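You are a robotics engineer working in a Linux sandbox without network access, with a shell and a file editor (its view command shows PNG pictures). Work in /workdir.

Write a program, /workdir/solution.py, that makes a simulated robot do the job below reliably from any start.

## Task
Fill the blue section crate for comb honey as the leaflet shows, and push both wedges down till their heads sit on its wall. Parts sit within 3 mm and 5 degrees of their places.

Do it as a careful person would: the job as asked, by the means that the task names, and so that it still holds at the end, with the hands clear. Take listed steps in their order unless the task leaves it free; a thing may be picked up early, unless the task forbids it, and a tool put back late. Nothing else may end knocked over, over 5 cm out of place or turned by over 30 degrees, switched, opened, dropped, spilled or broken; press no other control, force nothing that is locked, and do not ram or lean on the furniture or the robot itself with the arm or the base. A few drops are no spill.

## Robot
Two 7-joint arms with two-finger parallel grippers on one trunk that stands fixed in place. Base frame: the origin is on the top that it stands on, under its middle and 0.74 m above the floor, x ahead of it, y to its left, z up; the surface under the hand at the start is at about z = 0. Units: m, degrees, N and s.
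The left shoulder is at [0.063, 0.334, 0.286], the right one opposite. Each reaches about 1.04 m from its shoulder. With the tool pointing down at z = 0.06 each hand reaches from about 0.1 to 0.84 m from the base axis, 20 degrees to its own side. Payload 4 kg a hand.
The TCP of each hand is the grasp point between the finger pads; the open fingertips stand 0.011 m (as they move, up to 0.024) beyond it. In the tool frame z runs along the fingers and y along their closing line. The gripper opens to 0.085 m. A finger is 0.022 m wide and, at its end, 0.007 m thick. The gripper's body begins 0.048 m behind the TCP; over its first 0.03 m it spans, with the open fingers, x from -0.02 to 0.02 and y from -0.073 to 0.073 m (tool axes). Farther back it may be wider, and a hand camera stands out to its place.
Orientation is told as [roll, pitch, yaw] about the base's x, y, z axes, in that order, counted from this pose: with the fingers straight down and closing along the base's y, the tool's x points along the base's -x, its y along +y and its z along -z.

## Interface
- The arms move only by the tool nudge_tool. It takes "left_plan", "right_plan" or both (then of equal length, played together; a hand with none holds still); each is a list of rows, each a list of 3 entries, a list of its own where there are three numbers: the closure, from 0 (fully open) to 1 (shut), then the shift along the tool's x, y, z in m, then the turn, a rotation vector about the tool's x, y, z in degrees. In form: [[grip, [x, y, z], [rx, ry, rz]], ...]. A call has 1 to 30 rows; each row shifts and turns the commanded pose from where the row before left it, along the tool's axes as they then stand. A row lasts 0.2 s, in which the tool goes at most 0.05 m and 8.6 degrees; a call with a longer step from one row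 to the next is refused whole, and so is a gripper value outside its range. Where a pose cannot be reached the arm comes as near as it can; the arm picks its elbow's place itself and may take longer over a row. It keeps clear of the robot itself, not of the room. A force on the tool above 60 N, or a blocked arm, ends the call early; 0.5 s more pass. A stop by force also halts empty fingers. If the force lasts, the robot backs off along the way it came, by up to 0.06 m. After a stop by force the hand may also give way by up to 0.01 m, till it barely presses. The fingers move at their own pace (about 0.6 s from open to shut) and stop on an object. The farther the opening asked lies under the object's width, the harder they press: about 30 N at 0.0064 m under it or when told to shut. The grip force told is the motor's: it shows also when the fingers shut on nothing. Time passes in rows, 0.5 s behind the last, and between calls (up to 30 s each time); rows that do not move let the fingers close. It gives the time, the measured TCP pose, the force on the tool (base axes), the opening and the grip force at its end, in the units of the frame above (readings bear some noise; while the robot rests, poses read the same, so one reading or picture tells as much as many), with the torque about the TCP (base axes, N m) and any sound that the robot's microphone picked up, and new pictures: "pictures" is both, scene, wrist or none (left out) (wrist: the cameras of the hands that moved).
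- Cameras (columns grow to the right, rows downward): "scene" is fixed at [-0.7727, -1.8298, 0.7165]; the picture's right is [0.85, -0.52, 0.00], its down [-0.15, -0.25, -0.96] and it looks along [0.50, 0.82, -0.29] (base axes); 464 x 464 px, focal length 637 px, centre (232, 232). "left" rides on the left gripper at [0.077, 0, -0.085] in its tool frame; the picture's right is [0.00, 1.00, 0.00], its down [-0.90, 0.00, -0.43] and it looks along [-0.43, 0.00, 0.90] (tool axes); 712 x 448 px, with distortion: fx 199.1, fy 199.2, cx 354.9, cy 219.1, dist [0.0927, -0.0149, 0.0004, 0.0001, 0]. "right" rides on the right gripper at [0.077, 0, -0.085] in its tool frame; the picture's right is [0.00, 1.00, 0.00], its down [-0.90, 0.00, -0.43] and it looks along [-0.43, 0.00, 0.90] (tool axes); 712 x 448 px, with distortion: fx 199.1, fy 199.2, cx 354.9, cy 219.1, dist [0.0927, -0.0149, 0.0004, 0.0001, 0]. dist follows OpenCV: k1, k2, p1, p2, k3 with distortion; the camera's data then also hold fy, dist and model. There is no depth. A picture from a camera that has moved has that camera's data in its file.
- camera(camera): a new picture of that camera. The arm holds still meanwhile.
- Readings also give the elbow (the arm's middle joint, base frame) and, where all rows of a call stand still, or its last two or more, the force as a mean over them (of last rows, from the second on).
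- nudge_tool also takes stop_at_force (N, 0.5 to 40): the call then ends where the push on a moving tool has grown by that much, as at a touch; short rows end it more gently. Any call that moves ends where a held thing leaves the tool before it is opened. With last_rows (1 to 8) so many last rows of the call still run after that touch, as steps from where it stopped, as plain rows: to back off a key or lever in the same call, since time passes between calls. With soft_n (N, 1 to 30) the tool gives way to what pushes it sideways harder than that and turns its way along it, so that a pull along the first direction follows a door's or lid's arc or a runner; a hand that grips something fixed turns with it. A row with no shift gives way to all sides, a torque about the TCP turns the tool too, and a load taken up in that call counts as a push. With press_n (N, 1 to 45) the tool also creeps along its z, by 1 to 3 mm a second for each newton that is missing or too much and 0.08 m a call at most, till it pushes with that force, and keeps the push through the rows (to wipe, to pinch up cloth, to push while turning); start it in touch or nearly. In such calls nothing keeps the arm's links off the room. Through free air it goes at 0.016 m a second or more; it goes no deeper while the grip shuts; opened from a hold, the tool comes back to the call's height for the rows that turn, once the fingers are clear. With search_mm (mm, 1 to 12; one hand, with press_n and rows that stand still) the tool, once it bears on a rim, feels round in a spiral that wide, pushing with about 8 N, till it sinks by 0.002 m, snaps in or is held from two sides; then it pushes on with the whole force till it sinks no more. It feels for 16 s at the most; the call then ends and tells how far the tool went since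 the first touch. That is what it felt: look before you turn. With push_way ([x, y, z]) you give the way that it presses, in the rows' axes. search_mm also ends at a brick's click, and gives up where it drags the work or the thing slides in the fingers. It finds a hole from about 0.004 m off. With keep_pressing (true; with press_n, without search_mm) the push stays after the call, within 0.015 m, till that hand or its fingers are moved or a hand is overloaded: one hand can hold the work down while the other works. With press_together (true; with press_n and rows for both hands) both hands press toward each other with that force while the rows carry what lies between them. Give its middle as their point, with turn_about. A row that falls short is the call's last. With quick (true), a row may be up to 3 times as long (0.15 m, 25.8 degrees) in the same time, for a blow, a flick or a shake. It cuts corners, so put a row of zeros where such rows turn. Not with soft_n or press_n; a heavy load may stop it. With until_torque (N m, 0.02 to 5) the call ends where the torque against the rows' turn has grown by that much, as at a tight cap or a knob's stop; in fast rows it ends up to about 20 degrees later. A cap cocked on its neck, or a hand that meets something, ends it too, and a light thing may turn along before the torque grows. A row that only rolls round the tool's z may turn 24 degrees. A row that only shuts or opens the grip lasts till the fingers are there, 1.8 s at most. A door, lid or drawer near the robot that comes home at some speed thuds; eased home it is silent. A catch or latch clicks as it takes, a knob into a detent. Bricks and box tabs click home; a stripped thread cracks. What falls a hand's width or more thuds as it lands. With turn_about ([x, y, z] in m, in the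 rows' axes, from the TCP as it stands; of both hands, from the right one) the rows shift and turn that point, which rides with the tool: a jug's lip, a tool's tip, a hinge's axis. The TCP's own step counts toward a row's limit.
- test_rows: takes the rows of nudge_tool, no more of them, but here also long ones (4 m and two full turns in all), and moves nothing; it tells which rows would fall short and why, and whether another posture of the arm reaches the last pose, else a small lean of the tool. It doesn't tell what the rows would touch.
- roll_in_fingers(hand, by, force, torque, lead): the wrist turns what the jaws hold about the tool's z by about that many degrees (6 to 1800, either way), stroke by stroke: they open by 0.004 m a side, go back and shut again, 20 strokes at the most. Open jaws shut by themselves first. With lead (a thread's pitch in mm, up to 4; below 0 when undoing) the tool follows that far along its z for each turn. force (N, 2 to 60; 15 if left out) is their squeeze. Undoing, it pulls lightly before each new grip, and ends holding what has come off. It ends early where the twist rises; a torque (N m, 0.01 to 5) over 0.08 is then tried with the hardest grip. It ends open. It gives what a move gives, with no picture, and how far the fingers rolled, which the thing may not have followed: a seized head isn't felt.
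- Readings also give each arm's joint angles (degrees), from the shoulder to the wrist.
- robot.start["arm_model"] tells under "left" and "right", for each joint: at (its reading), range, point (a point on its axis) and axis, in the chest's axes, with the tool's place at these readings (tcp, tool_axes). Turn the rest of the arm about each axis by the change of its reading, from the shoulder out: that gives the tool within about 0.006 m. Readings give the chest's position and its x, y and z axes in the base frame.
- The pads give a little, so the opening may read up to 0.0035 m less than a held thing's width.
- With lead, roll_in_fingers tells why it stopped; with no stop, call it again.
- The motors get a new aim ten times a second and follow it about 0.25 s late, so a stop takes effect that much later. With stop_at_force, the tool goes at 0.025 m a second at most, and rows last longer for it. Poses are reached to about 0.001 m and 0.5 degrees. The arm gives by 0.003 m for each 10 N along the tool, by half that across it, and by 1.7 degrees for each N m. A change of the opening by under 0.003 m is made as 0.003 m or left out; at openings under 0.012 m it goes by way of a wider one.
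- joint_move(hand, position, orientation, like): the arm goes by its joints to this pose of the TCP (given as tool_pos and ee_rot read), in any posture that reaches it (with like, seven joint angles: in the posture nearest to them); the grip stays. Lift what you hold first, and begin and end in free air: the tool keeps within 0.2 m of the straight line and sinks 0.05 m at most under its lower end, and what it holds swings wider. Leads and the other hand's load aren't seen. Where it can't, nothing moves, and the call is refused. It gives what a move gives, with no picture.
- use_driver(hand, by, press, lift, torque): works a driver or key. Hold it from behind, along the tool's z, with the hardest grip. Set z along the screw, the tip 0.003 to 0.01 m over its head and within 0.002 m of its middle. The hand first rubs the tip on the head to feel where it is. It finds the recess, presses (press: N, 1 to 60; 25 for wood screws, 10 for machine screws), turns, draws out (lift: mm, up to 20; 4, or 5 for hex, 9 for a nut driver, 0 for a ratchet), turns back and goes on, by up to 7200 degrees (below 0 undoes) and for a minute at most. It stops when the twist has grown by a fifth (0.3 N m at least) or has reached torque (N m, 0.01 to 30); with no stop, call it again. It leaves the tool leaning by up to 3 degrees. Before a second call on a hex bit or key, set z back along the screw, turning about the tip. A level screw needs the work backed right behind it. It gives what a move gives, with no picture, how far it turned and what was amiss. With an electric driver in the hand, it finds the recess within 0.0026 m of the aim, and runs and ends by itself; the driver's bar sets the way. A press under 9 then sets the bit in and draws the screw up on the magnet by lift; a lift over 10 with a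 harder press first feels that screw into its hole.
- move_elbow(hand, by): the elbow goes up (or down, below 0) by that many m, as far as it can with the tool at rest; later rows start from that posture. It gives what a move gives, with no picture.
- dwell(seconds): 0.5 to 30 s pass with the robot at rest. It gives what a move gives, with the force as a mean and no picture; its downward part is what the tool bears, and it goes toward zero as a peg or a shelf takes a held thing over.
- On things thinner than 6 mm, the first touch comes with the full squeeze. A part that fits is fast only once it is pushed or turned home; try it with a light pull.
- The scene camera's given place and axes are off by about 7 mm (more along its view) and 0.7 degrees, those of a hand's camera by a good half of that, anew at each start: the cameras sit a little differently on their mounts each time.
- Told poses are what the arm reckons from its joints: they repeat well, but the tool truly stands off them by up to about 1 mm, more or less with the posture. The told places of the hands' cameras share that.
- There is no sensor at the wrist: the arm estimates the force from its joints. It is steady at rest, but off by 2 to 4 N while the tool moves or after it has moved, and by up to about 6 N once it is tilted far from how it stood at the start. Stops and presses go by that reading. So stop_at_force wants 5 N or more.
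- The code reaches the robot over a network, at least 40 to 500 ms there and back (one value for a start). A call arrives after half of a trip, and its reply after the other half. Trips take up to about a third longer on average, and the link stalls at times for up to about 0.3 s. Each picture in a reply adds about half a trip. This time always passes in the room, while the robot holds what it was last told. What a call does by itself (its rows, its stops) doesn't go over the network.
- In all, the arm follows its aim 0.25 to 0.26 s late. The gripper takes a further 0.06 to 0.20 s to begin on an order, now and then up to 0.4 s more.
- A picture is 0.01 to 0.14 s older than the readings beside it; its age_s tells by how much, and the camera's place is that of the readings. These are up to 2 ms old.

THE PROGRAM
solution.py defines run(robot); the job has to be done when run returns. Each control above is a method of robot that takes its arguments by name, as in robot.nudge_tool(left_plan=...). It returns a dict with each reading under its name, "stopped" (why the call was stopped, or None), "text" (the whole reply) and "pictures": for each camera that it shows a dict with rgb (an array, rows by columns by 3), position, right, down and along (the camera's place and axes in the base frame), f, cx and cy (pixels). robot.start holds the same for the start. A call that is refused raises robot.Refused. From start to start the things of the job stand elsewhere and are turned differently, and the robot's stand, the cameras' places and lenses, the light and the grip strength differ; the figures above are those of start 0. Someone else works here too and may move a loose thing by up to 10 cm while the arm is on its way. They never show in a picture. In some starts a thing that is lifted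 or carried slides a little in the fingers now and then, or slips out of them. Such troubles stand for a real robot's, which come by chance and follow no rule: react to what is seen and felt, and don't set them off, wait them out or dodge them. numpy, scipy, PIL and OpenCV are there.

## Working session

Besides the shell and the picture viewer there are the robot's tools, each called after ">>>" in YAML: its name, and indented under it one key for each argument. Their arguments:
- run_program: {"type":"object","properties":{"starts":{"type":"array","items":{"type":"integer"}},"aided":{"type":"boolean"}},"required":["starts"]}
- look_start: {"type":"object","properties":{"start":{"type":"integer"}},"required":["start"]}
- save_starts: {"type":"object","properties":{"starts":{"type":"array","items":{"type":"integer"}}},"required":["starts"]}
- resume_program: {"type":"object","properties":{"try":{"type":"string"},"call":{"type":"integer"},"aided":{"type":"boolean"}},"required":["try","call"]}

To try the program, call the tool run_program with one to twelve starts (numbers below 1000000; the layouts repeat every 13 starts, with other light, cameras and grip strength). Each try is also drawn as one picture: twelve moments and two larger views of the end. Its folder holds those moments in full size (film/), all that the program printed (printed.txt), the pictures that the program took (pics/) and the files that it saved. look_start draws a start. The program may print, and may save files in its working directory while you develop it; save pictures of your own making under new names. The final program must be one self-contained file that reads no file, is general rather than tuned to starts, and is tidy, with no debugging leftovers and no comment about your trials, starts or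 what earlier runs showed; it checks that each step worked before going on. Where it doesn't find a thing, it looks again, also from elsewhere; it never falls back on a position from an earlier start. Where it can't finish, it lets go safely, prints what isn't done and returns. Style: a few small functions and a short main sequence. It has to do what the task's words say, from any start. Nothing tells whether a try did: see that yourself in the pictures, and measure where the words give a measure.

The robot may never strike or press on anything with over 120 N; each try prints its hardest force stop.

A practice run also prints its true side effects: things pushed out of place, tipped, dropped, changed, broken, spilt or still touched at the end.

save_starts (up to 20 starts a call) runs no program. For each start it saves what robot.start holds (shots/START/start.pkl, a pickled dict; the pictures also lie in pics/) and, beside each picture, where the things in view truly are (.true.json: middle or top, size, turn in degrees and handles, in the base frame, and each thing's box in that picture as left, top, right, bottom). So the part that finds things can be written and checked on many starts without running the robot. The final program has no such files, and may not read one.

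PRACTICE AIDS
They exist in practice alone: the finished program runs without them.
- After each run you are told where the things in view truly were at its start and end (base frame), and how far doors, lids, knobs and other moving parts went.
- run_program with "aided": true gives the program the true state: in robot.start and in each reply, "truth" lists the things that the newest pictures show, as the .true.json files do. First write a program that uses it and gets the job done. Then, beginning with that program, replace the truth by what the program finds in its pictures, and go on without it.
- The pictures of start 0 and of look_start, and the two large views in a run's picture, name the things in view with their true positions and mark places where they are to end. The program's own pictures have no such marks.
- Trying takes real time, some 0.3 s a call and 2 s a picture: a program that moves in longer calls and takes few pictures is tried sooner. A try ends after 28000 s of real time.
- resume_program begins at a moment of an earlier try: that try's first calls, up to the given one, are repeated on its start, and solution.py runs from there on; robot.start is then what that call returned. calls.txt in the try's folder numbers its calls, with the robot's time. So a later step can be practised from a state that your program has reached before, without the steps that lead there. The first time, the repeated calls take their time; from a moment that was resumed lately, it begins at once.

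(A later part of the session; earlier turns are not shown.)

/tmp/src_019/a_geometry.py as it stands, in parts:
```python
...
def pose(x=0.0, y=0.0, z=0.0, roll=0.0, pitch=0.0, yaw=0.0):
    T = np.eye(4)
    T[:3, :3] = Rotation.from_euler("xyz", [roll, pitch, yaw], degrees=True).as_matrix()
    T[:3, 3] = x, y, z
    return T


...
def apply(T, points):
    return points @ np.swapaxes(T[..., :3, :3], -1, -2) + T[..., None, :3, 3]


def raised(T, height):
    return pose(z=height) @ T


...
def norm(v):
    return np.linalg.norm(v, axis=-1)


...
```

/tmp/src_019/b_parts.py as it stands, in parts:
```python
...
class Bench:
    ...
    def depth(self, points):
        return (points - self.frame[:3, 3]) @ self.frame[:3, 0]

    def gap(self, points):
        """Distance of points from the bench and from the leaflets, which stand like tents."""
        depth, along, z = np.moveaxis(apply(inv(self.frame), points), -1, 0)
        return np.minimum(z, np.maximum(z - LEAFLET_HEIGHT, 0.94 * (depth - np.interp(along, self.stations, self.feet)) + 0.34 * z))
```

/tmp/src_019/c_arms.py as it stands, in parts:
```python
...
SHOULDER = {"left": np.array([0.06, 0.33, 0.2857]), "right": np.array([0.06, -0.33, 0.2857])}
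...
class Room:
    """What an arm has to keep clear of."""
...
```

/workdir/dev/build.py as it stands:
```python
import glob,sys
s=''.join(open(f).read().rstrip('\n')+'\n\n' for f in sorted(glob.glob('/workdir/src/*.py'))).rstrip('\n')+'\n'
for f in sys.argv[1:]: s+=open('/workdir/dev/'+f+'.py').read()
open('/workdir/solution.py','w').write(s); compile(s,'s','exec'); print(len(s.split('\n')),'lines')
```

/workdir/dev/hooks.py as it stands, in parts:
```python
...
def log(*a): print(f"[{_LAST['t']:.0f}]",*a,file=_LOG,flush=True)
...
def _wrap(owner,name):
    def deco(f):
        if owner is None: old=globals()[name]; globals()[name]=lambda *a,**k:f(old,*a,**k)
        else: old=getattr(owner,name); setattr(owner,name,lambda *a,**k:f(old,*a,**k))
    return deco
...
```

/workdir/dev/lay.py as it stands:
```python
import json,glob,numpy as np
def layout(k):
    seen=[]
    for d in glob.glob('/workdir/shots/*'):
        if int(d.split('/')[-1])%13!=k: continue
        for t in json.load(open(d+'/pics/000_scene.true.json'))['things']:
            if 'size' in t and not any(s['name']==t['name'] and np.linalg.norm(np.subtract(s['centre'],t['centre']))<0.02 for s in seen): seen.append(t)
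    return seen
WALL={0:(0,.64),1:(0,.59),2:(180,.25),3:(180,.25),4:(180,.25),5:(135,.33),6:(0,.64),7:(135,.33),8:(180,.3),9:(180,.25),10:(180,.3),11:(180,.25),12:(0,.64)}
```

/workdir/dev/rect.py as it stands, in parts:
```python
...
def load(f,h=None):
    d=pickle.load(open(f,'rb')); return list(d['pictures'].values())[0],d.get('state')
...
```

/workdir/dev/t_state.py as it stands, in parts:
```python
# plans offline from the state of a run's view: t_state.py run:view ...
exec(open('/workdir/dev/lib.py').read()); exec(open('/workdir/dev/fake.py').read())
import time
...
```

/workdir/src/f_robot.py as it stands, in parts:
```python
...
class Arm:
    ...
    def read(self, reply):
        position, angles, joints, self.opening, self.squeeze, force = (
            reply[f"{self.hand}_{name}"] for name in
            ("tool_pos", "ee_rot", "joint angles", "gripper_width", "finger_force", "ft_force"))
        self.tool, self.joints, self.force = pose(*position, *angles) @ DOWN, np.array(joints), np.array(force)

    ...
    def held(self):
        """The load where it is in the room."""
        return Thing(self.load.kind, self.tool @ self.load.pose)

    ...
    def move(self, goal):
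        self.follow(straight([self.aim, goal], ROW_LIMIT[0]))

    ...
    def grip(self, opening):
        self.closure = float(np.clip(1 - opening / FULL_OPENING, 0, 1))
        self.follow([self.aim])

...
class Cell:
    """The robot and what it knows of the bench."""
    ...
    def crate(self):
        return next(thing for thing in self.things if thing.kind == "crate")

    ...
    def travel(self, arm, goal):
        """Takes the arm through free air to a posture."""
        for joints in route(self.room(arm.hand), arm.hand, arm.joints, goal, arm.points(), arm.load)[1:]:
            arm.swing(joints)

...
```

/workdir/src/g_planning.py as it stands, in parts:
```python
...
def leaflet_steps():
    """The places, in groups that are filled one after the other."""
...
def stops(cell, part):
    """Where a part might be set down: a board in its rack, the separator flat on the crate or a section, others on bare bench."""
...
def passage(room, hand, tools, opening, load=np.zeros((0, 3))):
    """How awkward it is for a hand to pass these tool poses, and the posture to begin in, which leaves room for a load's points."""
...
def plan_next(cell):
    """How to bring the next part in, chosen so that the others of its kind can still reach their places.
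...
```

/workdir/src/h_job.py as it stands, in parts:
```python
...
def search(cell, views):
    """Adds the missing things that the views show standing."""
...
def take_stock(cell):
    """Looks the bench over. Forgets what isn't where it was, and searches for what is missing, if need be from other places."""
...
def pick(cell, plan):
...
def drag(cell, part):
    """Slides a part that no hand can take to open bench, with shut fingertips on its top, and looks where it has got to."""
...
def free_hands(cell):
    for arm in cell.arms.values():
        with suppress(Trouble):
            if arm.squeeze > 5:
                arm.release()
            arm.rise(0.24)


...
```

View /tmp/m.png

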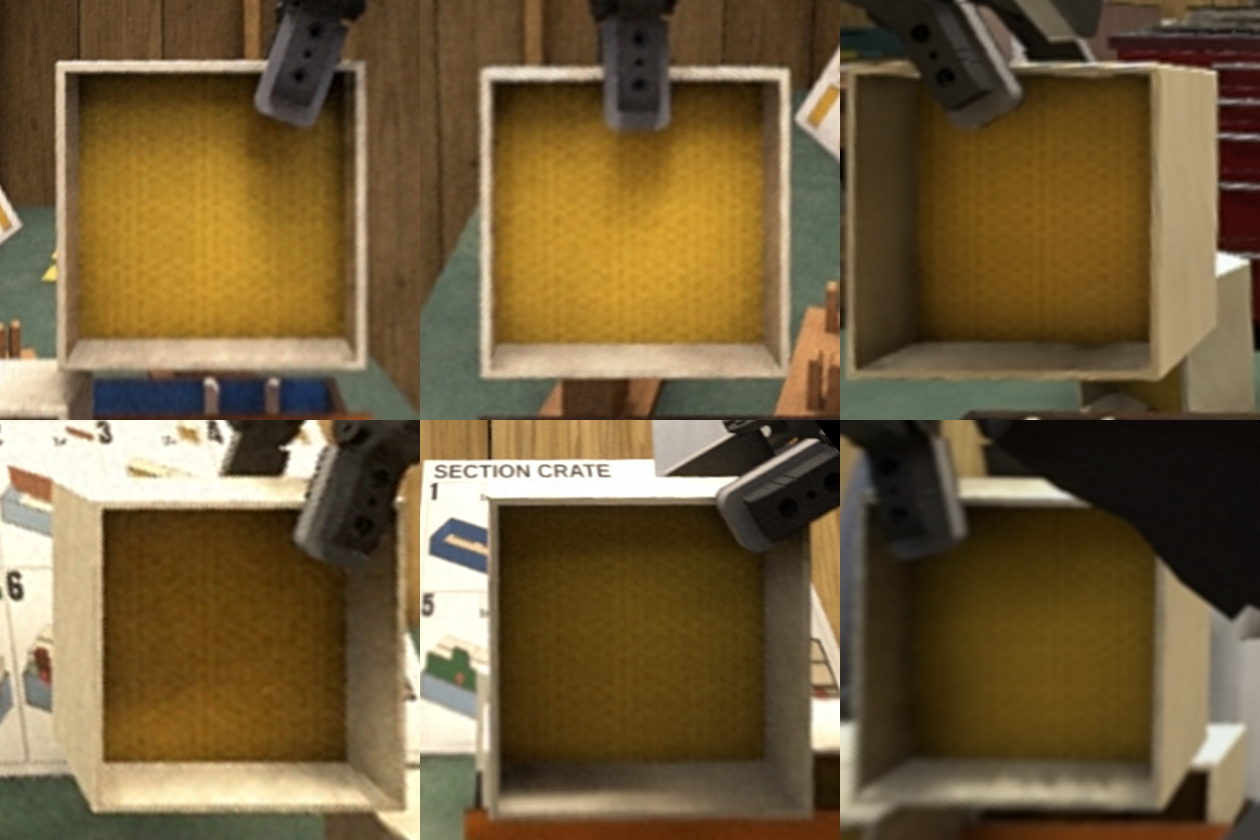

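>>> run_program:
  starts: [196,198,199,201,203,205,206,207,208]

```text
start 196: the program ran to its end; ended at 931 s after 462 calls; force stops 0; side effects: none; picture: runs/021_start196/film.png
truly, at the start (base frame, m): section crate middle [0.162, 0.058, 0.038], turned -90.0 degrees; slotted separator middle [0.18, -0.211, 0.047], turned -74.0 degrees; honey section middle [0.217, 0.392, 0.054], turned 63.0 degrees; honey section middle [0.04, 0.224, 0.054], turned -6.0 degrees; honey section middle [0.23, 0.269, 0.054], turned 8.0 degrees; honey section middle [-0.001, 0.095, 0.054], turned -6.0 degrees; follower board middle [0.229, -0.198, 0.078], turned -74.0 degrees; wedge middle [0.028, -0.147, 0.051], turned -112.0 degrees; wedge middle [0.002, -0.212, 0.051], turned -112.0 degrees; section crate leaflet middle [0.424, 0.104, 0.133], turned -85.0 degrees; board rack middle [0.205, -0.204, 0.021], turned -74.0 degrees
truly, at the end (base frame, m): section crate middle [0.161, 0.058, 0.038], turned -90.0 degrees; slotted separator middle [0.172, 0.058, 0.051], turned 90.0 degrees; honey section middle [0.146, 0.002, 0.059], turned -90.0 degrees; honey section middle [0.198, 0.113, 0.059], turned 90.0 degrees; honey section middle [0.146, 0.113, 0.059], turned 90.0 degrees; honey section middle [0.198, 0.003, 0.059], turned 90.0 degrees; follower board middle [0.117, 0.057, 0.073], turned -90.0 degrees; wedge middle [0.102, -0.007, 0.064], turned -90.0 degrees; wedge middle [0.102, 0.122, 0.064], turned -90.0 degrees; scrap tray middle [0.075, 0.655, 0.015], turned -90.0 degrees; yellow fittings box left lid wing middle [0.014, -0.652, 0.002], turned to 0.0 degrees (shut 90.0, open 0.0); yellow fittings box lid middle [0.115, -0.655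, 0.002], turned to 0.0 degrees (shut 90.0, open 0.0); yellow fittings box lid flap middle [0.115, -0.565, 0.002], turned to 0.0 degrees (shut 90.0, open 0.0); yellow fittings box back wall middle [0.115, -0.751, 0.002], turned to -0.0 degrees (shut 90.0, open 0.0); yellow fittings box left back ear middle [0.004, -0.751, 0.002], turned to 0.0 degrees (shut 90.0, open 0.0); yellow fittings box right lid wing middle [0.215, -0.652, 0.002], turned to 0.0 degrees (shut 90.0, open 0.0)
truly, parts that move: yellow fittings box right lid wing turns from 90 (shut) to 0 (open) degrees: 0 at the start, 0 to 0 on the way, 0 at the end; yellow fittings box lid turns from 90 (shut) to 0 (open) degrees: 0 at the start, 0 to 0 on the way, 0 at the end; yellow fittings box lid flap turns from 90 (shut) to 0 (open) degrees: 0 at the start, 0 to 0 on the way, 0 at the end; yellow fittings box left lid wing turns from 90 (shut) to 0 (open) degrees: 0 at the start, 0 to 0 on the way, 0 at the end; yellow fittings box back wall turns from 90 (shut) to 0 (open) degrees: -0 at the start, -0 to -0 on the way, -0 at the end; yellow fittings box left back ear turns from 90 (shut) to 0 (open) degrees: 0 at the start, 0 to 0 on the way, 0 at the end; yellow fittings box right back ear turns from 90 (shut) to 0 (open) degrees: 0 at the start, 0 to 0 on the way, 0 at the end; yellow fittings box right side turns from 90 (shut) to 0 (open) degrees: 0 at the start, 0 to 0 on the way, 0 at the end
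The crate is filled and wedged.

start 198: the program ran to its end; ended at 880 s after 439 calls; force stops 0; side effects: none; picture: runs/021_start198/film.png
truly, at the start (base frame, m): section crate middle [0.201, -0.294, 0.038], turned 88.0 degrees; slotted separator middle [0.228, -0.003, 0.047], turned 81.0 degrees; honey section middle [0.108, -0.637, 0.054], turned -72.0 degrees; honey section middle [0.293, -0.519, 0.054], turned 173.0 degrees; honey section middle [0.373, -0.312, 0.054], turned 42.0 degrees; honey section middle [0.049, -0.482, 0.054], turned -82.0 degrees; follower board middle [0.178, 0.005, 0.078], turned 81.0 degrees; wedge middle [0.373, -0.078, 0.051], turned 91.0 degrees; wedge middle [0.372, -0.008, 0.051], turned 91.0 degrees; wedge rack middle [0.375, -0.043, 0.03], turned 91.0 degrees; board rack middle [0.203, 0.001, 0.021], turned 81.0 degrees
truly, at the end (base frame, m): section crate middle [0.201, -0.293, 0.038], turned 88.0 degrees; slotted separator middle [0.19, -0.293, 0.051], turned 88.0 degrees; honey section middle [0.214, -0.348, 0.059], turned -92.0 degrees; honey section middle [0.162, -0.347, 0.059], turned 88.0 degrees; honey section middle [0.217, -0.24, 0.059], turned 88.0 degrees; honey section middle [0.166, -0.237, 0.059], turned 88.0 degrees; follower board middle [0.244, -0.295, 0.073], turned 88.0 degrees; wedge middle [0.262, -0.229, 0.064], turned 88.0 degrees; wedge middle [0.258, -0.36, 0.064], turned 88.0 degrees; fittings box leaflet middle [-0.094, 0.55, 0.133], turned 90.0 degrees; yellow fittings box right side middle [0.124, 0.602, 0.002], turned to 0.0 degrees (shut 90.0, open 0.0); yellow fittings box right front ear middle [0.124, 0.704, 0.002], turned to -0.0 degrees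 (shut 90.0, open 0.0); yellow fittings box right back ear middle [0.125, 0.501, 0.002], turned to 0.0 degrees (shut 90.0, open 0.0); yellow fittings box middle [0.235, 0.602, 0.002], turned 180.0 degrees; yellow fittings box front wall middle [0.235, 0.702, 0.002], turned to -0.0 degrees (shut 90.0, open 0.0); yellow fittings box inner wall middle [0.235, 0.757, 0.002], turned to 0.0 degrees (shut 90.0, open 0.0)
truly, parts that move: yellow fittings box left back ear turns from 90 (shut) to 0 (open) degrees: 0 at the start, 0 to 0 on the way, 0 at the end; yellow fittings box left side turns from 90 (shut) to 0 (open) degrees: 0 at the start, 0 to 0 on the way, 0 at the end; yellow fittings box left lid wing turns from 90 (shut) to 0 (open) degrees: 0 at the start, 0 to 0 on the way, 0 at the end; yellow fittings box back wall turns from 90 (shut) to 0 (open) degrees: -0 at the start, -0 to -0 on the way, -0 at the end; yellow fittings box right side turns from 90 (shut) to 0 (open) degrees: 0 at the start, 0 to 0 on the way, 0 at the end; yellow fittings box right front ear turns from 90 (shut) to 0 (open) degrees: -0 at the start, -0 to -0 on the way, -0 at the end; yellow fittings box right back ear turns from 90 (shut) to 0 (open) degrees: 0 at the start, 0 to 0 on the way, 0 at the end; yellow fittings box front wall turns from 90 (shut) to 0 (open) degrees: -0 at the start, -0 to -0 on the way, -0 at the end
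The crate is filled and wedged.

start 199: the program ran to its end; ended at 778 s after 462 calls; force stops 0; side effects: none; picture: runs/021_start199/film.png
truly, at the start (base frame, m): section crate middle [0.207, -0.338, 0.038], turned 93.0 degrees; slotted separator middle [0.18, -0.062, 0.047], turned 71.0 degrees; honey section middle [0.372, -0.55, 0.054], turned 75.0 degrees; honey section middle [0.362, -0.285, 0.054], turned -43.0 degrees; honey section middle [0.21, -0.562, 0.054], turned 3.0 degrees; honey section middle [0.067, -0.468, 0.054], turned 73.0 degrees; follower board middle [0.132, -0.046, 0.078], turned 71.0 degrees; wedge middle [0.319, -0.106, 0.051], turned 58.0 degrees; wedge middle [0.355, -0.046, 0.051], turned 58.0 degrees; wedge rack middle [0.339, -0.077, 0.03], turned 58.0 degrees; scrap tray middle [0.275, -0.905, 0.015], turned 90.0 degrees
truly, at the end (base frame, m): section crate middle [0.21, -0.332, 0.038], turned 93.0 degrees; slotted separator middle [0.199, -0.333, 0.051], turned 93.0 degrees; honey section middle [0.227, -0.387, 0.059], turned 93.0 degrees; honey section middle [0.222, -0.278, 0.059], turned -87.0 degrees; honey section middle [0.171, -0.279, 0.059], turned 93.0 degrees; honey section middle [0.176, -0.389, 0.059], turned 93.0 degrees; follower board middle [0.254, -0.33, 0.073], turned 93.0 degrees; wedge middle [0.266, -0.265, 0.064], turned 93.0 degrees; wedge middle [0.272, -0.394, 0.064], turned 93.0 degrees; fittings box leaflet middle [-0.094, 0.55, 0.133], turned 90.0 degrees; yellow fittings box middle [0.235, 0.602, 0.002], turned 180.0 degrees; yellow fittings box front wall middle [0.235, 0.702, 0.002], turned to -0.0 degrees (shut 90.0, open 0.0); yellow fittings box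 back wall middle [0.235, 0.501, 0.002], turned to -0.0 degrees (shut 90.0, open 0.0); yellow fittings box right lid wing middle [0.135, 0.402, 0.002], turned to 0.0 degrees (shut 90.0, open 0.0); section crate leaflet middle [-0.109, -0.33, 0.133], turned 88.0 degrees; yellow fittings box lid middle [0.235, 0.405, 0.002], turned to 0.0 degrees (shut 90.0, open 0.0)
truly, parts that move: yellow fittings box left back ear turns from 90 (shut) to 0 (open) degrees: 0 at the start, 0 to 0 on the way, 0 at the end; yellow fittings box left side turns from 90 (shut) to 0 (open) degrees: 0 at the start, 0 to 0 on the way, 0 at the end; yellow fittings box left lid wing turns from 90 (shut) to 0 (open) degrees: 0 at the start, 0 to 0 on the way, 0 at the end; yellow fittings box back wall turns from 90 (shut) to 0 (open) degrees: -0 at the start, -0 to -0 on the way, -0 at the end; yellow fittings box lid turns from 90 (shut) to 0 (open) degrees: 0 at the start, 0 to 0 on the way, 0 at the end; yellow fittings box right side turns from 90 (shut) to 0 (open) degrees: 0 at the start, 0 to 0 on the way, 0 at the end; yellow fittings box right front ear turns from 90 (shut) to 0 (open) degrees: -0 at the start, -0 to -0 on the way, -0 at the end; yellow fittings box front wall turns from 90 (shut) to 0 (open) degrees: -0 at the start, -0 to -0 on the way, -0 at the end
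The crate is filled and wedged.

start 201: the program ran to its end; ended at 868 s after 440 calls; force stops 0; side effects: none; picture: runs/021_start201/film.png
truly, at the start (base frame, m): section crate middle [0.267, 0.078, 0.038], turned 112.0 degrees; slotted separator middle [0.261, -0.186, 0.047], turned -105.0 degrees; honey section middle [0.087, 0.209, 0.054], turned 35.0 degrees; honey section middle [0.062, 0.108, 0.054], turned -170.0 degrees; honey section middle [0.191, 0.349, 0.054], turned -53.0 degrees; honey section middle [0.323, 0.332, 0.054], turned -155.0 degrees; follower board middle [0.309, -0.199, 0.078], turned -105.0 degrees; wedge middle [0.105, 0.013, 0.051], turned -96.0 degrees; wedge middle [0.099, -0.057, 0.051], turned -96.0 degrees; section crate leaflet middle [0.52, 0.054, 0.133], turned -89.0 degrees; board rack middle [0.285, -0.193, 0.021], turned -105.0 degrees; wedge rack middle [0.1, -0.022, 0.03], turned -96.0 degrees
truly, at the end (base frame, m): section crate middle [0.269, 0.076, 0.038], turned 111.0 degrees; slotted separator middle [0.258, 0.072, 0.051], turned -69.0 degrees; honey section middle [0.254, 0.012, 0.059], turned -69.0 degrees; honey section middle [0.215, 0.112, 0.059], turned 111.0 degrees; honey section middle [0.262, 0.133, 0.059], turned -69.0 degrees; honey section middle [0.302, 0.03, 0.059], turned 111.0 degrees; follower board middle [0.31, 0.093, 0.073], turned -69.0 degrees; wedge middle [0.3, 0.159, 0.064], turned 111.0 degrees; wedge middle [0.347, 0.038, 0.064], turned 111.0 degrees; yellow fittings box left lid wing middle [0.064, -0.602, 0.002], turned to 0.0 degrees (shut 90.0, open 0.0); yellow fittings box left back ear middle [0.054, -0.702, 0.002], turned to 0.0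 degrees (shut 90.0, open 0.0); scrap tray middle [0.125, 0.705, 0.015], turned -90.0 degrees; yellow fittings box lid middle [0.165, -0.605, 0.002], turned to 0.0 degrees (shut 90.0, open 0.0); yellow fittings box back wall middle [0.165, -0.701, 0.002], turned to -0.0 degrees (shut 90.0, open 0.0); yellow fittings box lid flap middle [0.165, -0.515, 0.002], turned to 0.0 degrees (shut 90.0, open 0.0); yellow fittings box left side middle [0.054, -0.802, 0.002], turned to 0.0 degrees (shut 90.0, open 0.0)
truly, parts that move: yellow fittings box right lid wing turns from 90 (shut) to 0 (open) degrees: 0 at the start, 0 to 0 on the way, 0 at the end; yellow fittings box lid flap turns from 90 (shut) to 0 (open) degrees: 0 at the start, 0 to 0 on the way, 0 at the end; yellow fittings box lid turns from 90 (shut) to 0 (open) degrees: 0 at the start, 0 to 0 on the way, 0 at the end; yellow fittings box left lid wing turns from 90 (shut) to 0 (open) degrees: 0 at the start, 0 to 0 on the way, 0 at the end; yellow fittings box left back ear turns from 90 (shut) to 0 (open) degrees: 0 at the start, 0 to 0 on the way, 0 at the end; yellow fittings box back wall turns from 90 (shut) to 0 (open) degrees: -0 at the start, -0 to -0 on the way, -0 at the end; yellow fittings box left side turns from 90 (shut) to 0 (open) degrees: 0 at the start, 0 to 0 on the way, 0 at the end; yellow fittings box right back ear turns from 90 (shut) to 0 (open) degrees: 0 at the start, 0 to 0 on the way, 0 at the end
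The crate is filled and wedged.

start 203: the program ran to its end; ended at 736 s after 458 calls; force stops 0; side effects: none; picture: runs/021_start203/film.png
truly, at the start (base frame, m): section crate middle [0.167, 0.547, 0.038], turned 86.0 degrees; slotted separator middle [0.137, 0.801, 0.047], turned 90.0 degrees; honey section middle [0.326, 0.46, 0.054], turned -67.0 degrees; honey section middle [0.255, 0.283, 0.054], turned 81.0 degrees; honey section middle [0.009, 0.49, 0.054], turned 91.0 degrees; follower board middle [0.087, 0.801, 0.078], turned 90.0 degrees; wedge middle [0.339, 0.685, 0.051], turned 90.0 degrees; wedge middle [0.34, 0.755, 0.051], turned 90.0 degrees; board rack middle [0.112, 0.801, 0.021], turned 90.0 degrees; wedge rack middle [0.341, 0.72, 0.03], turned 90.0 degrees; scrap tray middle [0.225, -0.055, 0.015], turned 90.0 degrees; section crate leaflet middle [-0.159, 0.593, 0.133], turned 88.0 degrees
truly, at the end (base frame, m): section crate middle [0.168, 0.546, 0.038], turned 85.0 degrees; slotted separator middle [0.157, 0.547, 0.051], turned 85.0 degrees; honey section middle [0.187, 0.6, 0.059], turned -95.0 degrees; honey section middle [0.177, 0.49, 0.059], turned 85.0 degrees; honey section middle [0.135, 0.605, 0.059], turned -95.0 degrees; honey section middle [0.126, 0.496, 0.059], turned 85.0 degrees; follower board middle [0.211, 0.543, 0.073], turned 85.0 degrees; wedge middle [0.221, 0.476, 0.064], turned 85.0 degrees; wedge middle [0.232, 0.605, 0.064], turned 85.0 degrees; section crate leaflet middle [-0.159, 0.593, 0.133], turned 88.0 degrees; new disc middle [0.155, -0.525, 0.009], turned 160.0 degrees; board rack middle [0.112, 0.801, 0.021], turned 90.0 degrees; cracked disc middle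 [0.285, -0.525, 0.009], turned 50.0 degrees; wedge rack middle [0.341, 0.72, 0.03], turned 90.0 degrees
truly, parts that move: yellow fittings box lid flap turns from 90 (shut) to 0 (open) degrees: 0 at the start, 0 to 0 on the way, 0 at the end; yellow fittings box lid turns from 90 (shut) to 0 (open) degrees: 0 at the start, 0 to 0 on the way, 0 at the end
The crate is filled and wedged.

start 205: the program ran to its end; ended at 839 s after 463 calls; force stops 0; side effects: none; picture: runs/021_start205/film.png
truly, at the start (base frame, m): section crate middle [0.197, 0.516, 0.038], turned 176.0 degrees; slotted separator middle [0.113, 0.74, 0.047], turned 112.0 degrees; honey section middle [0.338, 0.195, 0.054], turned 90.0 degrees; honey section middle [0.161, 0.224, 0.054], turned 98.0 degrees; honey section middle [0.22, 0.379, 0.054], turned 19.0 degrees; honey section middle [0.028, 0.215, 0.054], turned -141.0 degrees; follower board middle [0.067, 0.722, 0.078], turned 112.0 degrees; wedge middle [0.264, 0.685, 0.051], turned 106.0 degrees; wedge middle [0.244, 0.752, 0.051], turned 106.0 degrees; wedge rack middle [0.256, 0.719, 0.03], turned 106.0 degrees; scrap tray middle [0.225, -0.155, 0.015], turned 90.0 degrees; board rack middle [0.09, 0.731, 0.021], turned 112.0 degrees
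truly, at the end (base frame, m): section crate middle [0.199, 0.517, 0.038], turned 175.0 degrees; slotted separator middle [0.198, 0.507, 0.051], turned 175.0 degrees; honey section middle [0.255, 0.528, 0.059], turned 175.0 degrees; honey section middle [0.141, 0.485, 0.059], turned 175.0 degrees; honey section middle [0.251, 0.476, 0.059], turned -5.0 degrees; honey section middle [0.146, 0.537, 0.059], turned -5.0 degrees; follower board middle [0.203, 0.562, 0.073], turned -5.0 degrees; wedge middle [0.269, 0.571, 0.064], turned 175.0 degrees; wedge middle [0.139, 0.582, 0.064], turned 175.0 degrees; new disc middle [0.155, -0.625, 0.009], turned 160.0 degrees; board rack middle [0.09, 0.731, 0.021], turned 112.0 degrees; wedge rack middle [0.256, 0.719, 0.03], turned 106.0 degrees; section crate leaflet middle [-0.155, 0.403, 0.133], turned 94.0 degrees; cracked disc middle [0.285, -0.625, 0.009], turned 50.0 degrees
truly, parts that move: yellow fittings box lid flap turns from 90 (shut) to 0 (open) degrees: 0 at the start, 0 to 0 on the way, 0 at the end; yellow fittings box left lid wing turns from 90 (shut) to 0 (open) degrees: 0 at the start, 0 to 0 on the way, 0 at the end; yellow fittings box lid turns from 90 (shut) to 0 (open) degrees: 0 at the start, 0 to 0 on the way, 0 at the end; yellow fittings box right lid wing turns from 90 (shut) to 0 (open) degrees: 0 at the start, 0 to 0 on the way, 0 at the end
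The crate is filled and wedged.

start 206: the program ran to its end; ended at 888 s after 436 calls; force stops 0; side effects: none; picture: runs/021_start206/film.png
truly, at the start (base frame, m): section crate middle [0.223, 0.246, 0.038], turned 87.0 degrees; slotted separator middle [0.238, 0.569, 0.047], turned 105.0 degrees; honey section middle [0.396, 0.171, 0.054], turned 99.0 degrees; honey section middle [0.229, 0.026, 0.054], turned 105.0 degrees; honey section middle [0.389, 0.331, 0.054], turned 22.0 degrees; honey section middle [0.077, 0.192, 0.054], turned -54.0 degrees; follower board middle [0.19, 0.556, 0.078], turned 105.0 degrees; wedge middle [0.344, 0.434, 0.051], turned 89.0 degrees; wedge middle [0.345, 0.504, 0.051], turned 89.0 degrees; wedge rack middle [0.347, 0.469, 0.03], turned 89.0 degrees; board rack middle [0.214, 0.563, 0.021], turned 105.0 degrees
truly, at the end (base frame, m): section crate middle [0.223, 0.246, 0.038], turned 87.0 degrees; slotted separator middle [0.212, 0.246, 0.051], turned -93.0 degrees; honey section middle [0.234, 0.19, 0.059], turned 87.0 degrees; honey section middle [0.183, 0.193, 0.059], turned 87.0 degrees; honey section middle [0.189, 0.303, 0.059], turned 87.0 degrees; honey section middle [0.24, 0.3, 0.059], turned -93.0 degrees; follower board middle [0.266, 0.243, 0.073], turned -93.0 degrees; wedge middle [0.285, 0.308, 0.064], turned 87.0 degrees; wedge middle [0.278, 0.177, 0.064], turned 87.0 degrees; board rack middle [0.214, 0.562, 0.021], turned 105.0 degrees; new disc middle [0.205, -0.775, 0.009], turned 160.0 degrees
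truly, parts that move: yellow fittings box lid turns from 90 (shut) to 0 (open) degrees: 0 at the start, 0 to 0 on the way, 0 at the end; yellow fittings box lid flap turns from 90 (shut) to 0 (open) degrees: 0 at the start, 0 to 0 on the way, 0 at the end
The crate is filled and wedged.

start 207: the program ran to its end; ended at 1119 s after 632 calls; force stops 0; side effects: none; picture: runs/021_start207/film.png
truly, at the start (base frame, m): section crate middle [0.275, -0.481, 0.038], turned -177.0 degrees; slotted separator middle [0.199, -0.71, 0.047], turned -63.0 degrees; honey section middle [0.004, -0.205, 0.054], turned -132.0 degrees; honey section middle [0.032, -0.501, 0.054], turned -33.0 degrees; honey section middle [0.132, -0.161, 0.054], turned -102.0 degrees; honey section middle [0.238, -0.29, 0.054], turned -116.0 degrees; follower board middle [0.244, -0.687, 0.078], turned -63.0 degrees; wedge middle [0.053, -0.675, 0.051], turned -93.0 degrees; wedge middle [0.049, -0.745, 0.051], turned -93.0 degrees; wedge rack middle [0.049, -0.71, 0.03], turned -93.0 degrees; board rack middle [0.222, -0.698, 0.021], turned -63.0 degrees; yellow fittings box lid flap middle [0.165, -1.065, 0.002], turned to 0.0 degrees (shut 90.0, open 0.0); section crate leaflet middle [0.514, -0.385, 0.133], turned -87.0 degrees; yellow fittings box left lid wing middle [0.064, -1.152, 0.002], turned to 0.0 degrees (shut 90.0, open 0.0)
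truly, at the end (base frame, m): section crate middle [0.275, -0.478, 0.038], turned -176.0 degrees; slotted separator middle [0.276, -0.489, 0.051], turned 4.0 degrees; honey section middle [0.22, -0.467, 0.059], turned -86.0 degrees; honey section middle [0.222, -0.518, 0.059], turned 4.0 degrees; honey section middle [0.329, -0.46, 0.059], turned -176.0 degrees; honey section middle [0.332, -0.511, 0.059], turned -176.0 degrees; follower board middle [0.272, -0.434, 0.073], turned 4.0 degrees; wedge middle [0.335, -0.414, 0.064], turned -176.0 degrees; wedge middle [0.207, -0.423, 0.064], turned -176.0 degrees; wedge rack middle [0.049, -0.71, 0.03], turned -93.0 degrees; board rack middle [0.222, -0.698, 0.021], turned -63.0 degrees
truly, parts that move: yellow fittings box lid flap turns from 90 (shut) to 0 (open) degrees: 0 at the start, 0 to 0 on the way, 0 at the end; yellow fittings box left lid wing turns from 90 (shut) to 0 (open) degrees: 0 at the start, 0 to 0 on the way, 0 at the end; yellow fittings box right lid wing turns from 90 (shut) to 0 (open) degrees: 0 at the start, 0 to 0 on the way, 0 at the end; yellow fittings box lid turns from 90 (shut) to 0 (open) degrees: 0 at the start, 0 to 0 on the way, 0 at the end
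Trouble: the section slipped out
Trouble: the wedge slipped out
The crate is filled and wedged.

start 208: the program ran to its end; ended at 833 s after 460 calls; force stops 0; side effects: none; picture: runs/021_start208/film.png
truly, at the start (base frame, m): section crate middle [0.216, -0.371, 0.038], turned 90.0 degrees; slotted separator middle [0.239, -0.697, 0.047], turned -80.0 degrees; honey section middle [0.01, -0.211, 0.054], turned -78.0 degrees; honey section middle [0.192, -0.138, 0.054], turned -95.0 degrees; honey section middle [0.284, -0.156, 0.054], turned -74.0 degrees; follower board middle [0.288, -0.688, 0.078], turned -80.0 degrees; wedge middle [0.123, -0.543, 0.051], turned -93.0 degrees; wedge middle [0.119, -0.612, 0.051], turned -93.0 degrees; wedge rack middle [0.119, -0.577, 0.03], turned -93.0 degrees; board rack middle [0.263, -0.693, 0.021], turned -80.0 degrees; section crate leaflet middle [0.483, -0.357, 0.133], turned -82.0 degrees
truly, at the end (base frame, m): section crate middle [0.215, -0.373, 0.038], turned 90.0 degrees; slotted separator middle [0.204, -0.373, 0.051], turned -90.0 degrees; honey section middle [0.179, -0.429, 0.059], turned 90.0 degrees; honey section middle [0.229, -0.32, 0.059], turned -90.0 degrees; honey section middle [0.177, -0.318, 0.059], turned -90.0 degrees; honey section middle [0.23, -0.428, 0.059], turned -90.0 degrees; follower board middle [0.259, -0.373, 0.073], turned -90.0 degrees; wedge middle [0.274, -0.307, 0.064], turned 90.0 degrees; wedge middle [0.275, -0.438, 0.064], turned 91.0 degrees; wedge rack middle [0.119, -0.577, 0.03], turned -94.0 degrees; board rack middle [0.263, -0.693, 0.021], turned -80.0 degrees
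truly, parts that move: yellow fittings box lid flap turns from 90 (shut) to 0 (open) degrees: 0 at the start, 0 to 0 on the way, 0 at the end
The crate is filled and wedged.
```

```bash
cd /workdir; for r in runs/02[01]_*; do echo -n "${r:5} "; grep -E 'SEATED' $r/log.txt | tail -7 | awk '{d=sqrt($4^2+$5^2+$6^2); a=sqrt($7^2+$8^2+$9^2); printf "%s %.1f/%.1f  ", substr($3,1,3), d, a}'; echo "stops $(grep -c STOP $r/log.txt) $(grep -o 'cpu [0-9]*' $r/log.txt | tail -1)"; done; python - <<'E'
import pickle,glob
d=pickle.load(open(sorted(glob.glob('/workdir/runs/020_start101/v*.pkl'))[74],'rb'))
for t in d['truth']:
    if 'section' in t['name']: print(t)
d=pickle.load(open(sorted(glob.glob('/workdir/runs/020_start101/v*.pkl'))[-2],'rb'))
for t in d['truth']:
    if 'honey' in t['name']: print(t)
E
```

```text
020_start0 sec 0.5/0.2  sec 0.5/0.2  sec 0.9/0.2  sec 0.9/0.2  fol 0.7/0.1  wed 0.8/0.2  wed 0.6/0.2  stops 2 cpu 118
020_start101 sec 0.6/0.3  sec 1.6/0.1  sec 1.2/0.2  sec 0.5/0.4  fol 0.8/0.3  wed 1.2/0.2  wed 1.1/0.2  stops 2 cpu 128
020_start11 sec 1.2/0.1  sec 1.3/0.2  sec 1.4/0.1  sec 1.5/0.3  fol 0.9/0.2  wed 0.8/0.2  wed 0.9/0.2  stops 0 cpu 108
020_start12 sec 0.8/0.2  sec 1.2/0.1  sec 0.7/0.2  sec 1.2/0.2  fol 1.1/0.1  wed 0.3/0.1  wed 0.6/0.1  stops 4 cpu 146
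020_start17 sec 0.5/0.1  sec 0.3/0.2  sec 0.7/0.4  sec 0.5/0.1  fol 0.6/0.2  wed 0.6/0.1  wed 0.4/0.4  stops 2 cpu 133
020_start20 sec 2.0/0.4  sec 1.3/0.3  sec 1.2/0.3  sec 1.2/0.2  fol 0.7/0.2  wed 1.2/0.2  wed 0.6/0.2  stops 0 cpu 93
020_start22 sec 0.8/0.3  sec 1.1/0.4  sec 1.0/0.1  sec 0.6/0.2  fol 0.6/0.2  wed 1.0/0.2  wed 1.4/0.1  stops 0 cpu 108
020_start8 sec 0.7/0.2  sec 0.9/0.3  sec 1.0/0.2  sec 0.9/0.2  fol 1.0/0.4  wed 0.4/0.2  wed 0.9/0.3  stops 1 cpu 87
020_start9 sec 0.9/0.4  sec 1.0/0.4  sec 0.9/0.1  sec 1.9/0.2  fol 1.4/0.3  wed 1.0/0.2  wed 0.9/0.0  stops 0 cpu 104
021_start196 sec 0.5/0.2  sec 0.6/0.2  sec 0.6/0.1  sec 0.6/0.3  fol 0.5/0.0  wed 0.7/0.2  wed 0.1/0.1  stops 1 cpu 165
021_start198 sec 1.0/0.5  sec 0.8/0.5  sec 0.7/0.3  sec 1.1/0.3  fol 1.3/0.3  wed 1.0/0.2  wed 1.3/0.2  stops 1 cpu 100
021_start199 sec 0.7/0.1  sec 1.1/0.1  sec 1.0/0.1  sec 0.7/0.1  fol 0.4/0.1  wed 0.8/0.1  wed 0.6/0.2  stops 2 cpu 102
021_start201 sec 1.1/0.1  sec 2.0/0.1  sec 1.1/0.3  sec 1.2/0.1  fol 1.2/0.3  wed 1.1/0.3  wed 1.3/0.1  stops 0 cpu 79
021_start203 sec 2.2/0.3  sec 1.5/0.2  sec 1.5/0.1  sec 1.1/0.1  fol 1.0/0.2  wed 0.7/0.1  wed 1.4/0.5  stops 1 cpu 84
021_start205 sec 0.9/0.6  sec 0.5/0.4  sec 1.0/0.3  sec 0.5/0.5  fol 0.7/0.2  wed 0.9/0.3  wed 0.5/0.2  stops 2 cpu 83
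021_start206 sec 1.1/0.3  sec 1.5/0.3  sec 0.8/0.2  sec 0.9/0.1  fol 0.2/0.1  wed 1.1/0.1  wed 0.5/0.3  stops 0 cpu 117
021_start207 sec 0.7/0.1  sec 1.6/0.0  sec 1.1/0.2  sec 1.1/0.2  fol 0.9/0.3  wed 1.0/0.1  wed 0.6/0.2  stops 4 cpu 166
021_start208 sec 0.8/0.2  sec 0.7/0.1  sec 1.4/0.2  sec 1.1/0.2  fol 0.9/0.1  wed 1.2/0.2  wed 1.5/0.3  stops 1 cpu 117
{'name': 'section crate', 'centre': [0.197, 0.516, 0.038], 'size': [0.228, 0.133, 0.075], 'yaw': 176.0, 'tilt': 0, 'foot_top_z': [0.0, 0.075]}
{'name': 'honey section', 'centre': [0.338, 0.195, 0.054], 'size': [0.108, 0.048, 0.108], 'yaw': 90.0, 'tilt': 0, 'foot_top_z': [0.0, 0.108]}
{'name': 'honey section', 'centre': [0.14, 0.483, 0.059], 'size': [0.108, 0.048, 0.108], 'yaw': 176.0, 'tilt': 0, 'foot_top_z': [0.005, 0.113]}
{'name': 'honey section', 'centre': [0.25, 0.475, 0.059], 'size': [0.108, 0.048, 0.108], 'yaw': -4.0, 'tilt': 0, 'foot_top_z': [0.005, 0.113]}
{'name': 'honey section', 'centre': [0.217, 0.055, 0.024], 'size': [0.108, 0.048, 0.108], 'yaw': 177.0, 'tilt': 90, 'foot_top_z': [0.0, 0.048]}
{'name': 'section crate leaflet', 'centre': [-0.155, 0.403, 0.133], 'size': [0.42, 0.193, 0.265], 'yaw': 94.0, 'tilt': 0, 'foot_top_z': [0.0, 0.265]}
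{'name': 'honey section', 'centre': [0.254, 0.527, 0.059], 'size': [0.108, 0.048, 0.108], 'yaw': 176.0, 'tilt': 0, 'foot_top_z': [0.005, 0.113]}
{'name': 'honey section', 'centre': [0.14, 0.483, 0.059], 'size': [0.108, 0.048, 0.108], 'yaw': 176.0, 'tilt': 0, 'foot_top_z': [0.005, 0.113]}
{'name': 'honey section', 'centre': [0.25, 0.475, 0.059], 'size': [0.108, 0.048, 0.108], 'yaw': -4.0, 'tilt': 0, 'foot_top_z': [0.005, 0.113]}
{'name': 'honey section', 'centre': [0.145, 0.534, 0.059], 'size': [0.108, 0.048, 0.108], 'yaw': 86.0, 'tilt': 90, 'foot_top_z': [0.005, 0.113]}
```

```bash
cd /workdir && cat > /tmp/a.py <<'E'
exec(open('/workdir/dev/lib.py').read())
import re
for run in sorted(glob.glob('/workdir/runs/01[6789]_*')+glob.glob('/workdir/runs/020_*')):
    L=open(run+'/log.txt').read().split('\n')
    ts=[int(l[1:l.index(']')]) for l in L if ('section slipped' in l and 'TROUBLE' in l) or 'DROP section first' in l]
    if not ts: continue
    ds=[pickle.load(open(f,'rb')) for f in sorted(glob.glob(run+'/v*.pkl'))]
    for d in ds: d.pop('picture')
    for t in ts:
        secs=lambda dd:[x for d in dd for x in (d['truth'] or []) if x['name']=='honey section']
        before=secs([d for d in ds if d['t']<t-1][-14:]); after=secs([d for d in ds if d['t']>t][:10])
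        new={tuple(x['centre']):x for x in after if not any(norm(np.subtract(x['centre'],b['centre']))<0.015 and x['tilt']==b['tilt'] for b in before)}
        plan=[l for l in L if 'PLAN' in l and int(l[1:l.index(']')])<t][-1]; q=np.array(re.search(r'part \[([^\]]*)\]',plan).group(1).split(),float)
        src=min(before,key=lambda b:norm(b['centre'][:2]-q[:2]))
        print(run[14:],t,'forced' if any('DROP' in l and abs(int(l[1:l.index(']')])-t)<6 for l in L) else 'REAL','from',src['centre'],src['yaw'],'->',[(x['centre'],x['yaw'],x['tilt']) for x in new.values()][:1])
E
OMP_NUM_THREADS=1 python /tmp/a.py
```

```text
016_start12 364 REAL from [0.238, -0.29, 0.054] -116.0 -> [([0.328, -0.473, 0.109], 179.0, 78)]
017_start10 476 forced from [0.338, 0.195, 0.054] 90.0 -> [([0.265, 0.275, 0.024], 132.0, 90)]
017_start11 217 forced from [0.389, 0.331, 0.054] 22.0 -> [([0.724, 0.571, -0.716], 83.0, 90)]
017_start11 304 forced from [0.229, 0.026, 0.054] 105.0 -> [([0.236, 0.059, 0.054], 103.0, 0)]
017_start11 393 REAL from [0.077, 0.192, 0.054] -54.0 -> [([0.088, 0.177, 0.054], -54.0, 0)]
017_start11 415 forced from [0.4, 0.163, 0.054] 94.0 -> [([0.673, 0.199, -0.716], 51.0, 90)]
017_start13 282 forced from [0.192, -0.138, 0.054] -95.0 -> [([0.136, -0.246, 0.115], -124.0, 72)]
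017_start13 387 forced from [0.095, -0.151, 0.054] -90.0 -> [([0.441, -0.651, 0.024], 35.0, 90)]
017_start13 482 forced from [0.284, -0.156, 0.054] -74.0 -> [([0.138, -0.478, 0.059], 87.0, 0)]
017_start2 220 forced from [0.054, 0.167, 0.054] -30.0 -> [([0.199, 0.309, 0.054], -3.0, 0)]
017_start2 330 forced from [0.344, 0.485, 0.054] -107.0 -> [([0.226, 0.41, 0.073], -89.0, 18)]
017_start2 416 forced from [0.196, 0.225, 0.054] 84.0 -> [([0.096, 0.072, 0.047], -95.0, 90)]
017_start2 522 forced from [0.35, 0.272, 0.054] -47.0 -> [([0.345, 0.303, 0.054], -102.0, 0)]
017_start4 211 forced from [0.21, -0.562, 0.054] 3.0 -> [([0.831, 0.057, -0.716], 56.0, 90)]
017_start4 282 forced from [0.067, -0.468, 0.054] 73.0 -> [([0.195, -0.308, 0.059], -92.0, 90)]
017_start4 356 forced from [0.372, -0.55, 0.054] 75.0 -> [([0.38, -0.441, 0.024], 87.0, 90)]
017_start4 420 forced from [0.362, -0.285, 0.054] -43.0 -> [([0.408, -0.226, 0.024], -59.0, 90)]
017_start5 186 forced from [0.351, 0.063, 0.054] -137.0 -> [([0.312, 0.008, 0.024], 67.0, 90)]
017_start5 258 forced from [0.385, 0.25, 0.054] 70.0 -> [([0.574, 0.153, 0.104], 43.0, 138)]
017_start5 332 forced from [0.418, -0.05, 0.054] 71.0 -> [([0.861, -0.351, -0.716], 61.0, 90)]
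017_start5 406 forced from [0.508, 0.347, 0.054] 131.0 -> [([1.221, -0.505, -0.716], 98.0, 90)]
017_start6 226 forced from [0.087, 0.209, 0.054] 35.0 -> [([-0.007, 0.18, 0.026], -106.0, 91)]
017_start6 329 forced from [0.191, 0.349, 0.054] -53.0 -> [([0.251, 0.084, 0.059], 2.0, 90)]
017_start6 417 forced from [0.323, 0.332, 0.054] -155.0 -> [([0.39, 0.341, 0.024], 104.0, 90)]
017_start6 505 forced from [0.058, 0.103, 0.054] -163.0 -> [([-0.005, 0.195, 0.024], -109.0, 90)]
017_start8 283 forced from [0.009, 0.49, 0.054] 91.0 -> [([0.18, 0.461, 0.105], 46.0, 96)]
017_start8 348 forced from [0.255, 0.283, 0.054] 81.0 -> [([0.194, 0.498, 0.059], 83.0, 0)]
017_start8 413 forced from [0.326, 0.46, 0.054] -67.0 -> [([0.357, 0.592, 0.029], -55.0, 89)]
017_start9 444 forced from [0.363, -0.463, 0.054] 96.0 -> [([0.312, -0.271, 0.121], 162.0, 48)]
018_start0 489 forced from [0.284, -0.156, 0.054] -74.0 -> [([0.367, -0.298, 0.058], -94.0, 33)]
018_start11 1099 forced from [0.389, 0.331, 0.054] 22.0 -> [([0.992, -0.054, -0.716], -128.0, 90)]
018_start2 348 forced from [0.344, 0.485, 0.054] -107.0 -> [([0.394, 0.484, 0.024], -92.0, 90)]
018_start2 704 REAL from [0.394, 0.484, 0.024] -92.0 -> [([0.259, 0.078, 0.024], -175.0, 90)]
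018_start5 314 forced from [0.418, -0.05, 0.054] 71.0 -> [([0.397, 0.102, 0.054], 48.0, 90)]
018_start6 498 forced from [0.087, 0.209, 0.054] 35.0 -> [([0.232, 0.053, 0.137], -41.0, 13)]
018_start8 278 forced from [0.009, 0.49, 0.054] 91.0 -> [([0.003, 0.512, 0.024], 99.0, 90)]
018_start9 359 forced from [0.363, -0.463, 0.054] 96.0 -> [([0.343, -0.309, 0.167], 148.0, 0)]
019_start1 691 forced from [0.04, 0.224, 0.054] -6.0 -> [([0.085, 0.189, 0.057], -63.0, 90)]
019_start10 511 forced from [0.22, 0.379, 0.054] 19.0 -> [([0.273, 0.411, 0.057], 9.0, 40)]
019_start11 397 forced from [0.389, 0.331, 0.054] 22.0 -> [([0.157, 0.421, -0.716], 169.0, 90)]
019_start12 375 forced from [0.032, -0.501, 0.054] -33.0 -> [([-0.24, -0.285, -0.716], 39.0, 90)]
019_start20 396 forced from [0.366, -0.06, 0.054] 129.0 -> [([0.422, -0.039, 0.054], 155.0, 0)]
019_start3 578 forced from [0.374, -0.312, 0.054] 42.0 -> [([0.382, -0.275, 0.054], -48.0, 90)]
019_start4 188 forced from [0.21, -0.562, 0.054] 3.0 -> [([0.247, -0.644, 0.024], 4.0, 90)]
019_start5 393 forced from [0.508, 0.347, 0.054] 131.0 -> [([0.401, 0.396, 0.024], 41.0, 90)]
019_start9 430 REAL from [0.083, -0.575, 0.054] 160.0 -> []
019_start9 709 REAL from [0.363, -0.463, 0.054] 96.0 -> [([0.366, -0.478, 0.054], 92.0, 0)]
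020_start101 378 REAL from [0.028, 0.215, 0.054] -141.0 -> [([0.217, 0.055, 0.024], 177.0, 90)]
020_start12 343 REAL from [0.238, -0.29, 0.054] -116.0 -> [([0.287, -0.33, 0.054], -135.0, 0)]
```

```bash
cd /workdir && cat > dev/moves.py <<'E'

# ---- dev: wrong beliefs stand for moved things; start numbers from 1000 on practise the drag
import os as _os, re as _re
def _mode(robot):
    return int(abs(robot.start['left_tool_pos'][0]+robot.start['right_tool_pos'][1])*1e5)
_MV={}
@_wrap(None,'plan_next')
def _(old,cell):
    k=sum(bool(p.part) for p in cell.places); rnd=_MV['rnd']
    if k in _MV['at']:
        what=_MV['at'].pop(k); kind=next(p.kind for p in cell.places if not p.part)
        for _ in range(200):
            if what=='crate': group=[cell.crate]
            elif kind=='section': group=[[t for t in cell.things if t.kind=='section'][0]]
            elif kind=='wedge': group=[t for t in cell.things if t.kind.startswith('wedge')]
            else: group=[t for t in cell.things if t.kind in('separator','follower','board rack')]
            c=group[0].pose[:3,3]*(1,1,0); d=pose(yaw=rnd.uniform(0,360))[:3,0]*rnd.uniform(0.015,0.1)
            M=pose(*c+d)@pose(yaw=rnd.uniform(-15,15))@pose(*-c)
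            pts=np.vstack([apply(M,t.points) for t in group]); pts=pts[pts[:,2]>0.02]
            room=Room(cell.bench,[t for t in cell.things if t not in group],None)
            if room.gap(pts).min()>0.015 and min(norm((pts-s)[:,:2]).min() for s in (*SHOULDER.values(),0))>0.09 and cell.bench.depth(pts).max()<0.67:
                for t in group: t.pose=M@t.pose
                log('MOVED',[t.kind for t in group],d); break
    return old(cell)
_run=run
def run(robot):
    rnd=np.random.default_rng(_mode(robot)); ks=rnd.permutation(8)
    _MV.update(rnd=rnd,at={ks[0]:'crate',ks[1]:'part',ks[2]:'part'})
    m=_re.search(r'start(\d+)',_os.getcwd()); print(_os.getcwd())
    if not (int(m.group(1))>=1000 if m else _mode(robot)%3==0): return _run(robot)
    _MV['at']={}; cell=Cell(robot,[leaflet_steps()[-1]]); take_stock(cell)
    part=next(t for t in cell.things if t.kind=='wedge'); arm=None
    plan=plan_next(cell); part=plan.part; pick(cell,plan); arm=cell.arms[plan.hand]
    for stop in stops(cell,part):
        T=raised(pose(*(cell.crate.pose@stop.pose)[:2,3])@pose(*-part.pose[:3,3])@part.pose,0.11)@plan.grasp.pose
        e,j=passage(cell.room(arm.hand),arm.hand,np.array([T,raised(T,-0.1)]),0.03)
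        if e<3: break
    cell.travel(arm,j); arm.move(raised(arm.aim,-0.1)); arm.dropped=arm.held(); arm.load=None; arm.grip(0.05); arm.move(raised(arm.aim,0.12)); take_stock(cell)
    for kind in ('wedge','wedge','section','wedge'):
        try:
            part=min((t for t in cell.things if t.kind==kind),key=lambda t:t.pose[2,2]); a=part.middle; drag(cell,part)
            print('dragged',kind,a,'->',min((t.middle for t in cell.things if t.kind==kind),key=lambda m:norm(m-part.middle)),'expected',part.middle)
        except Trouble as t: print('Trouble',t); free_hands(cell)
E
python dev/build.py hooks moves
```

```text
1851 lines
```

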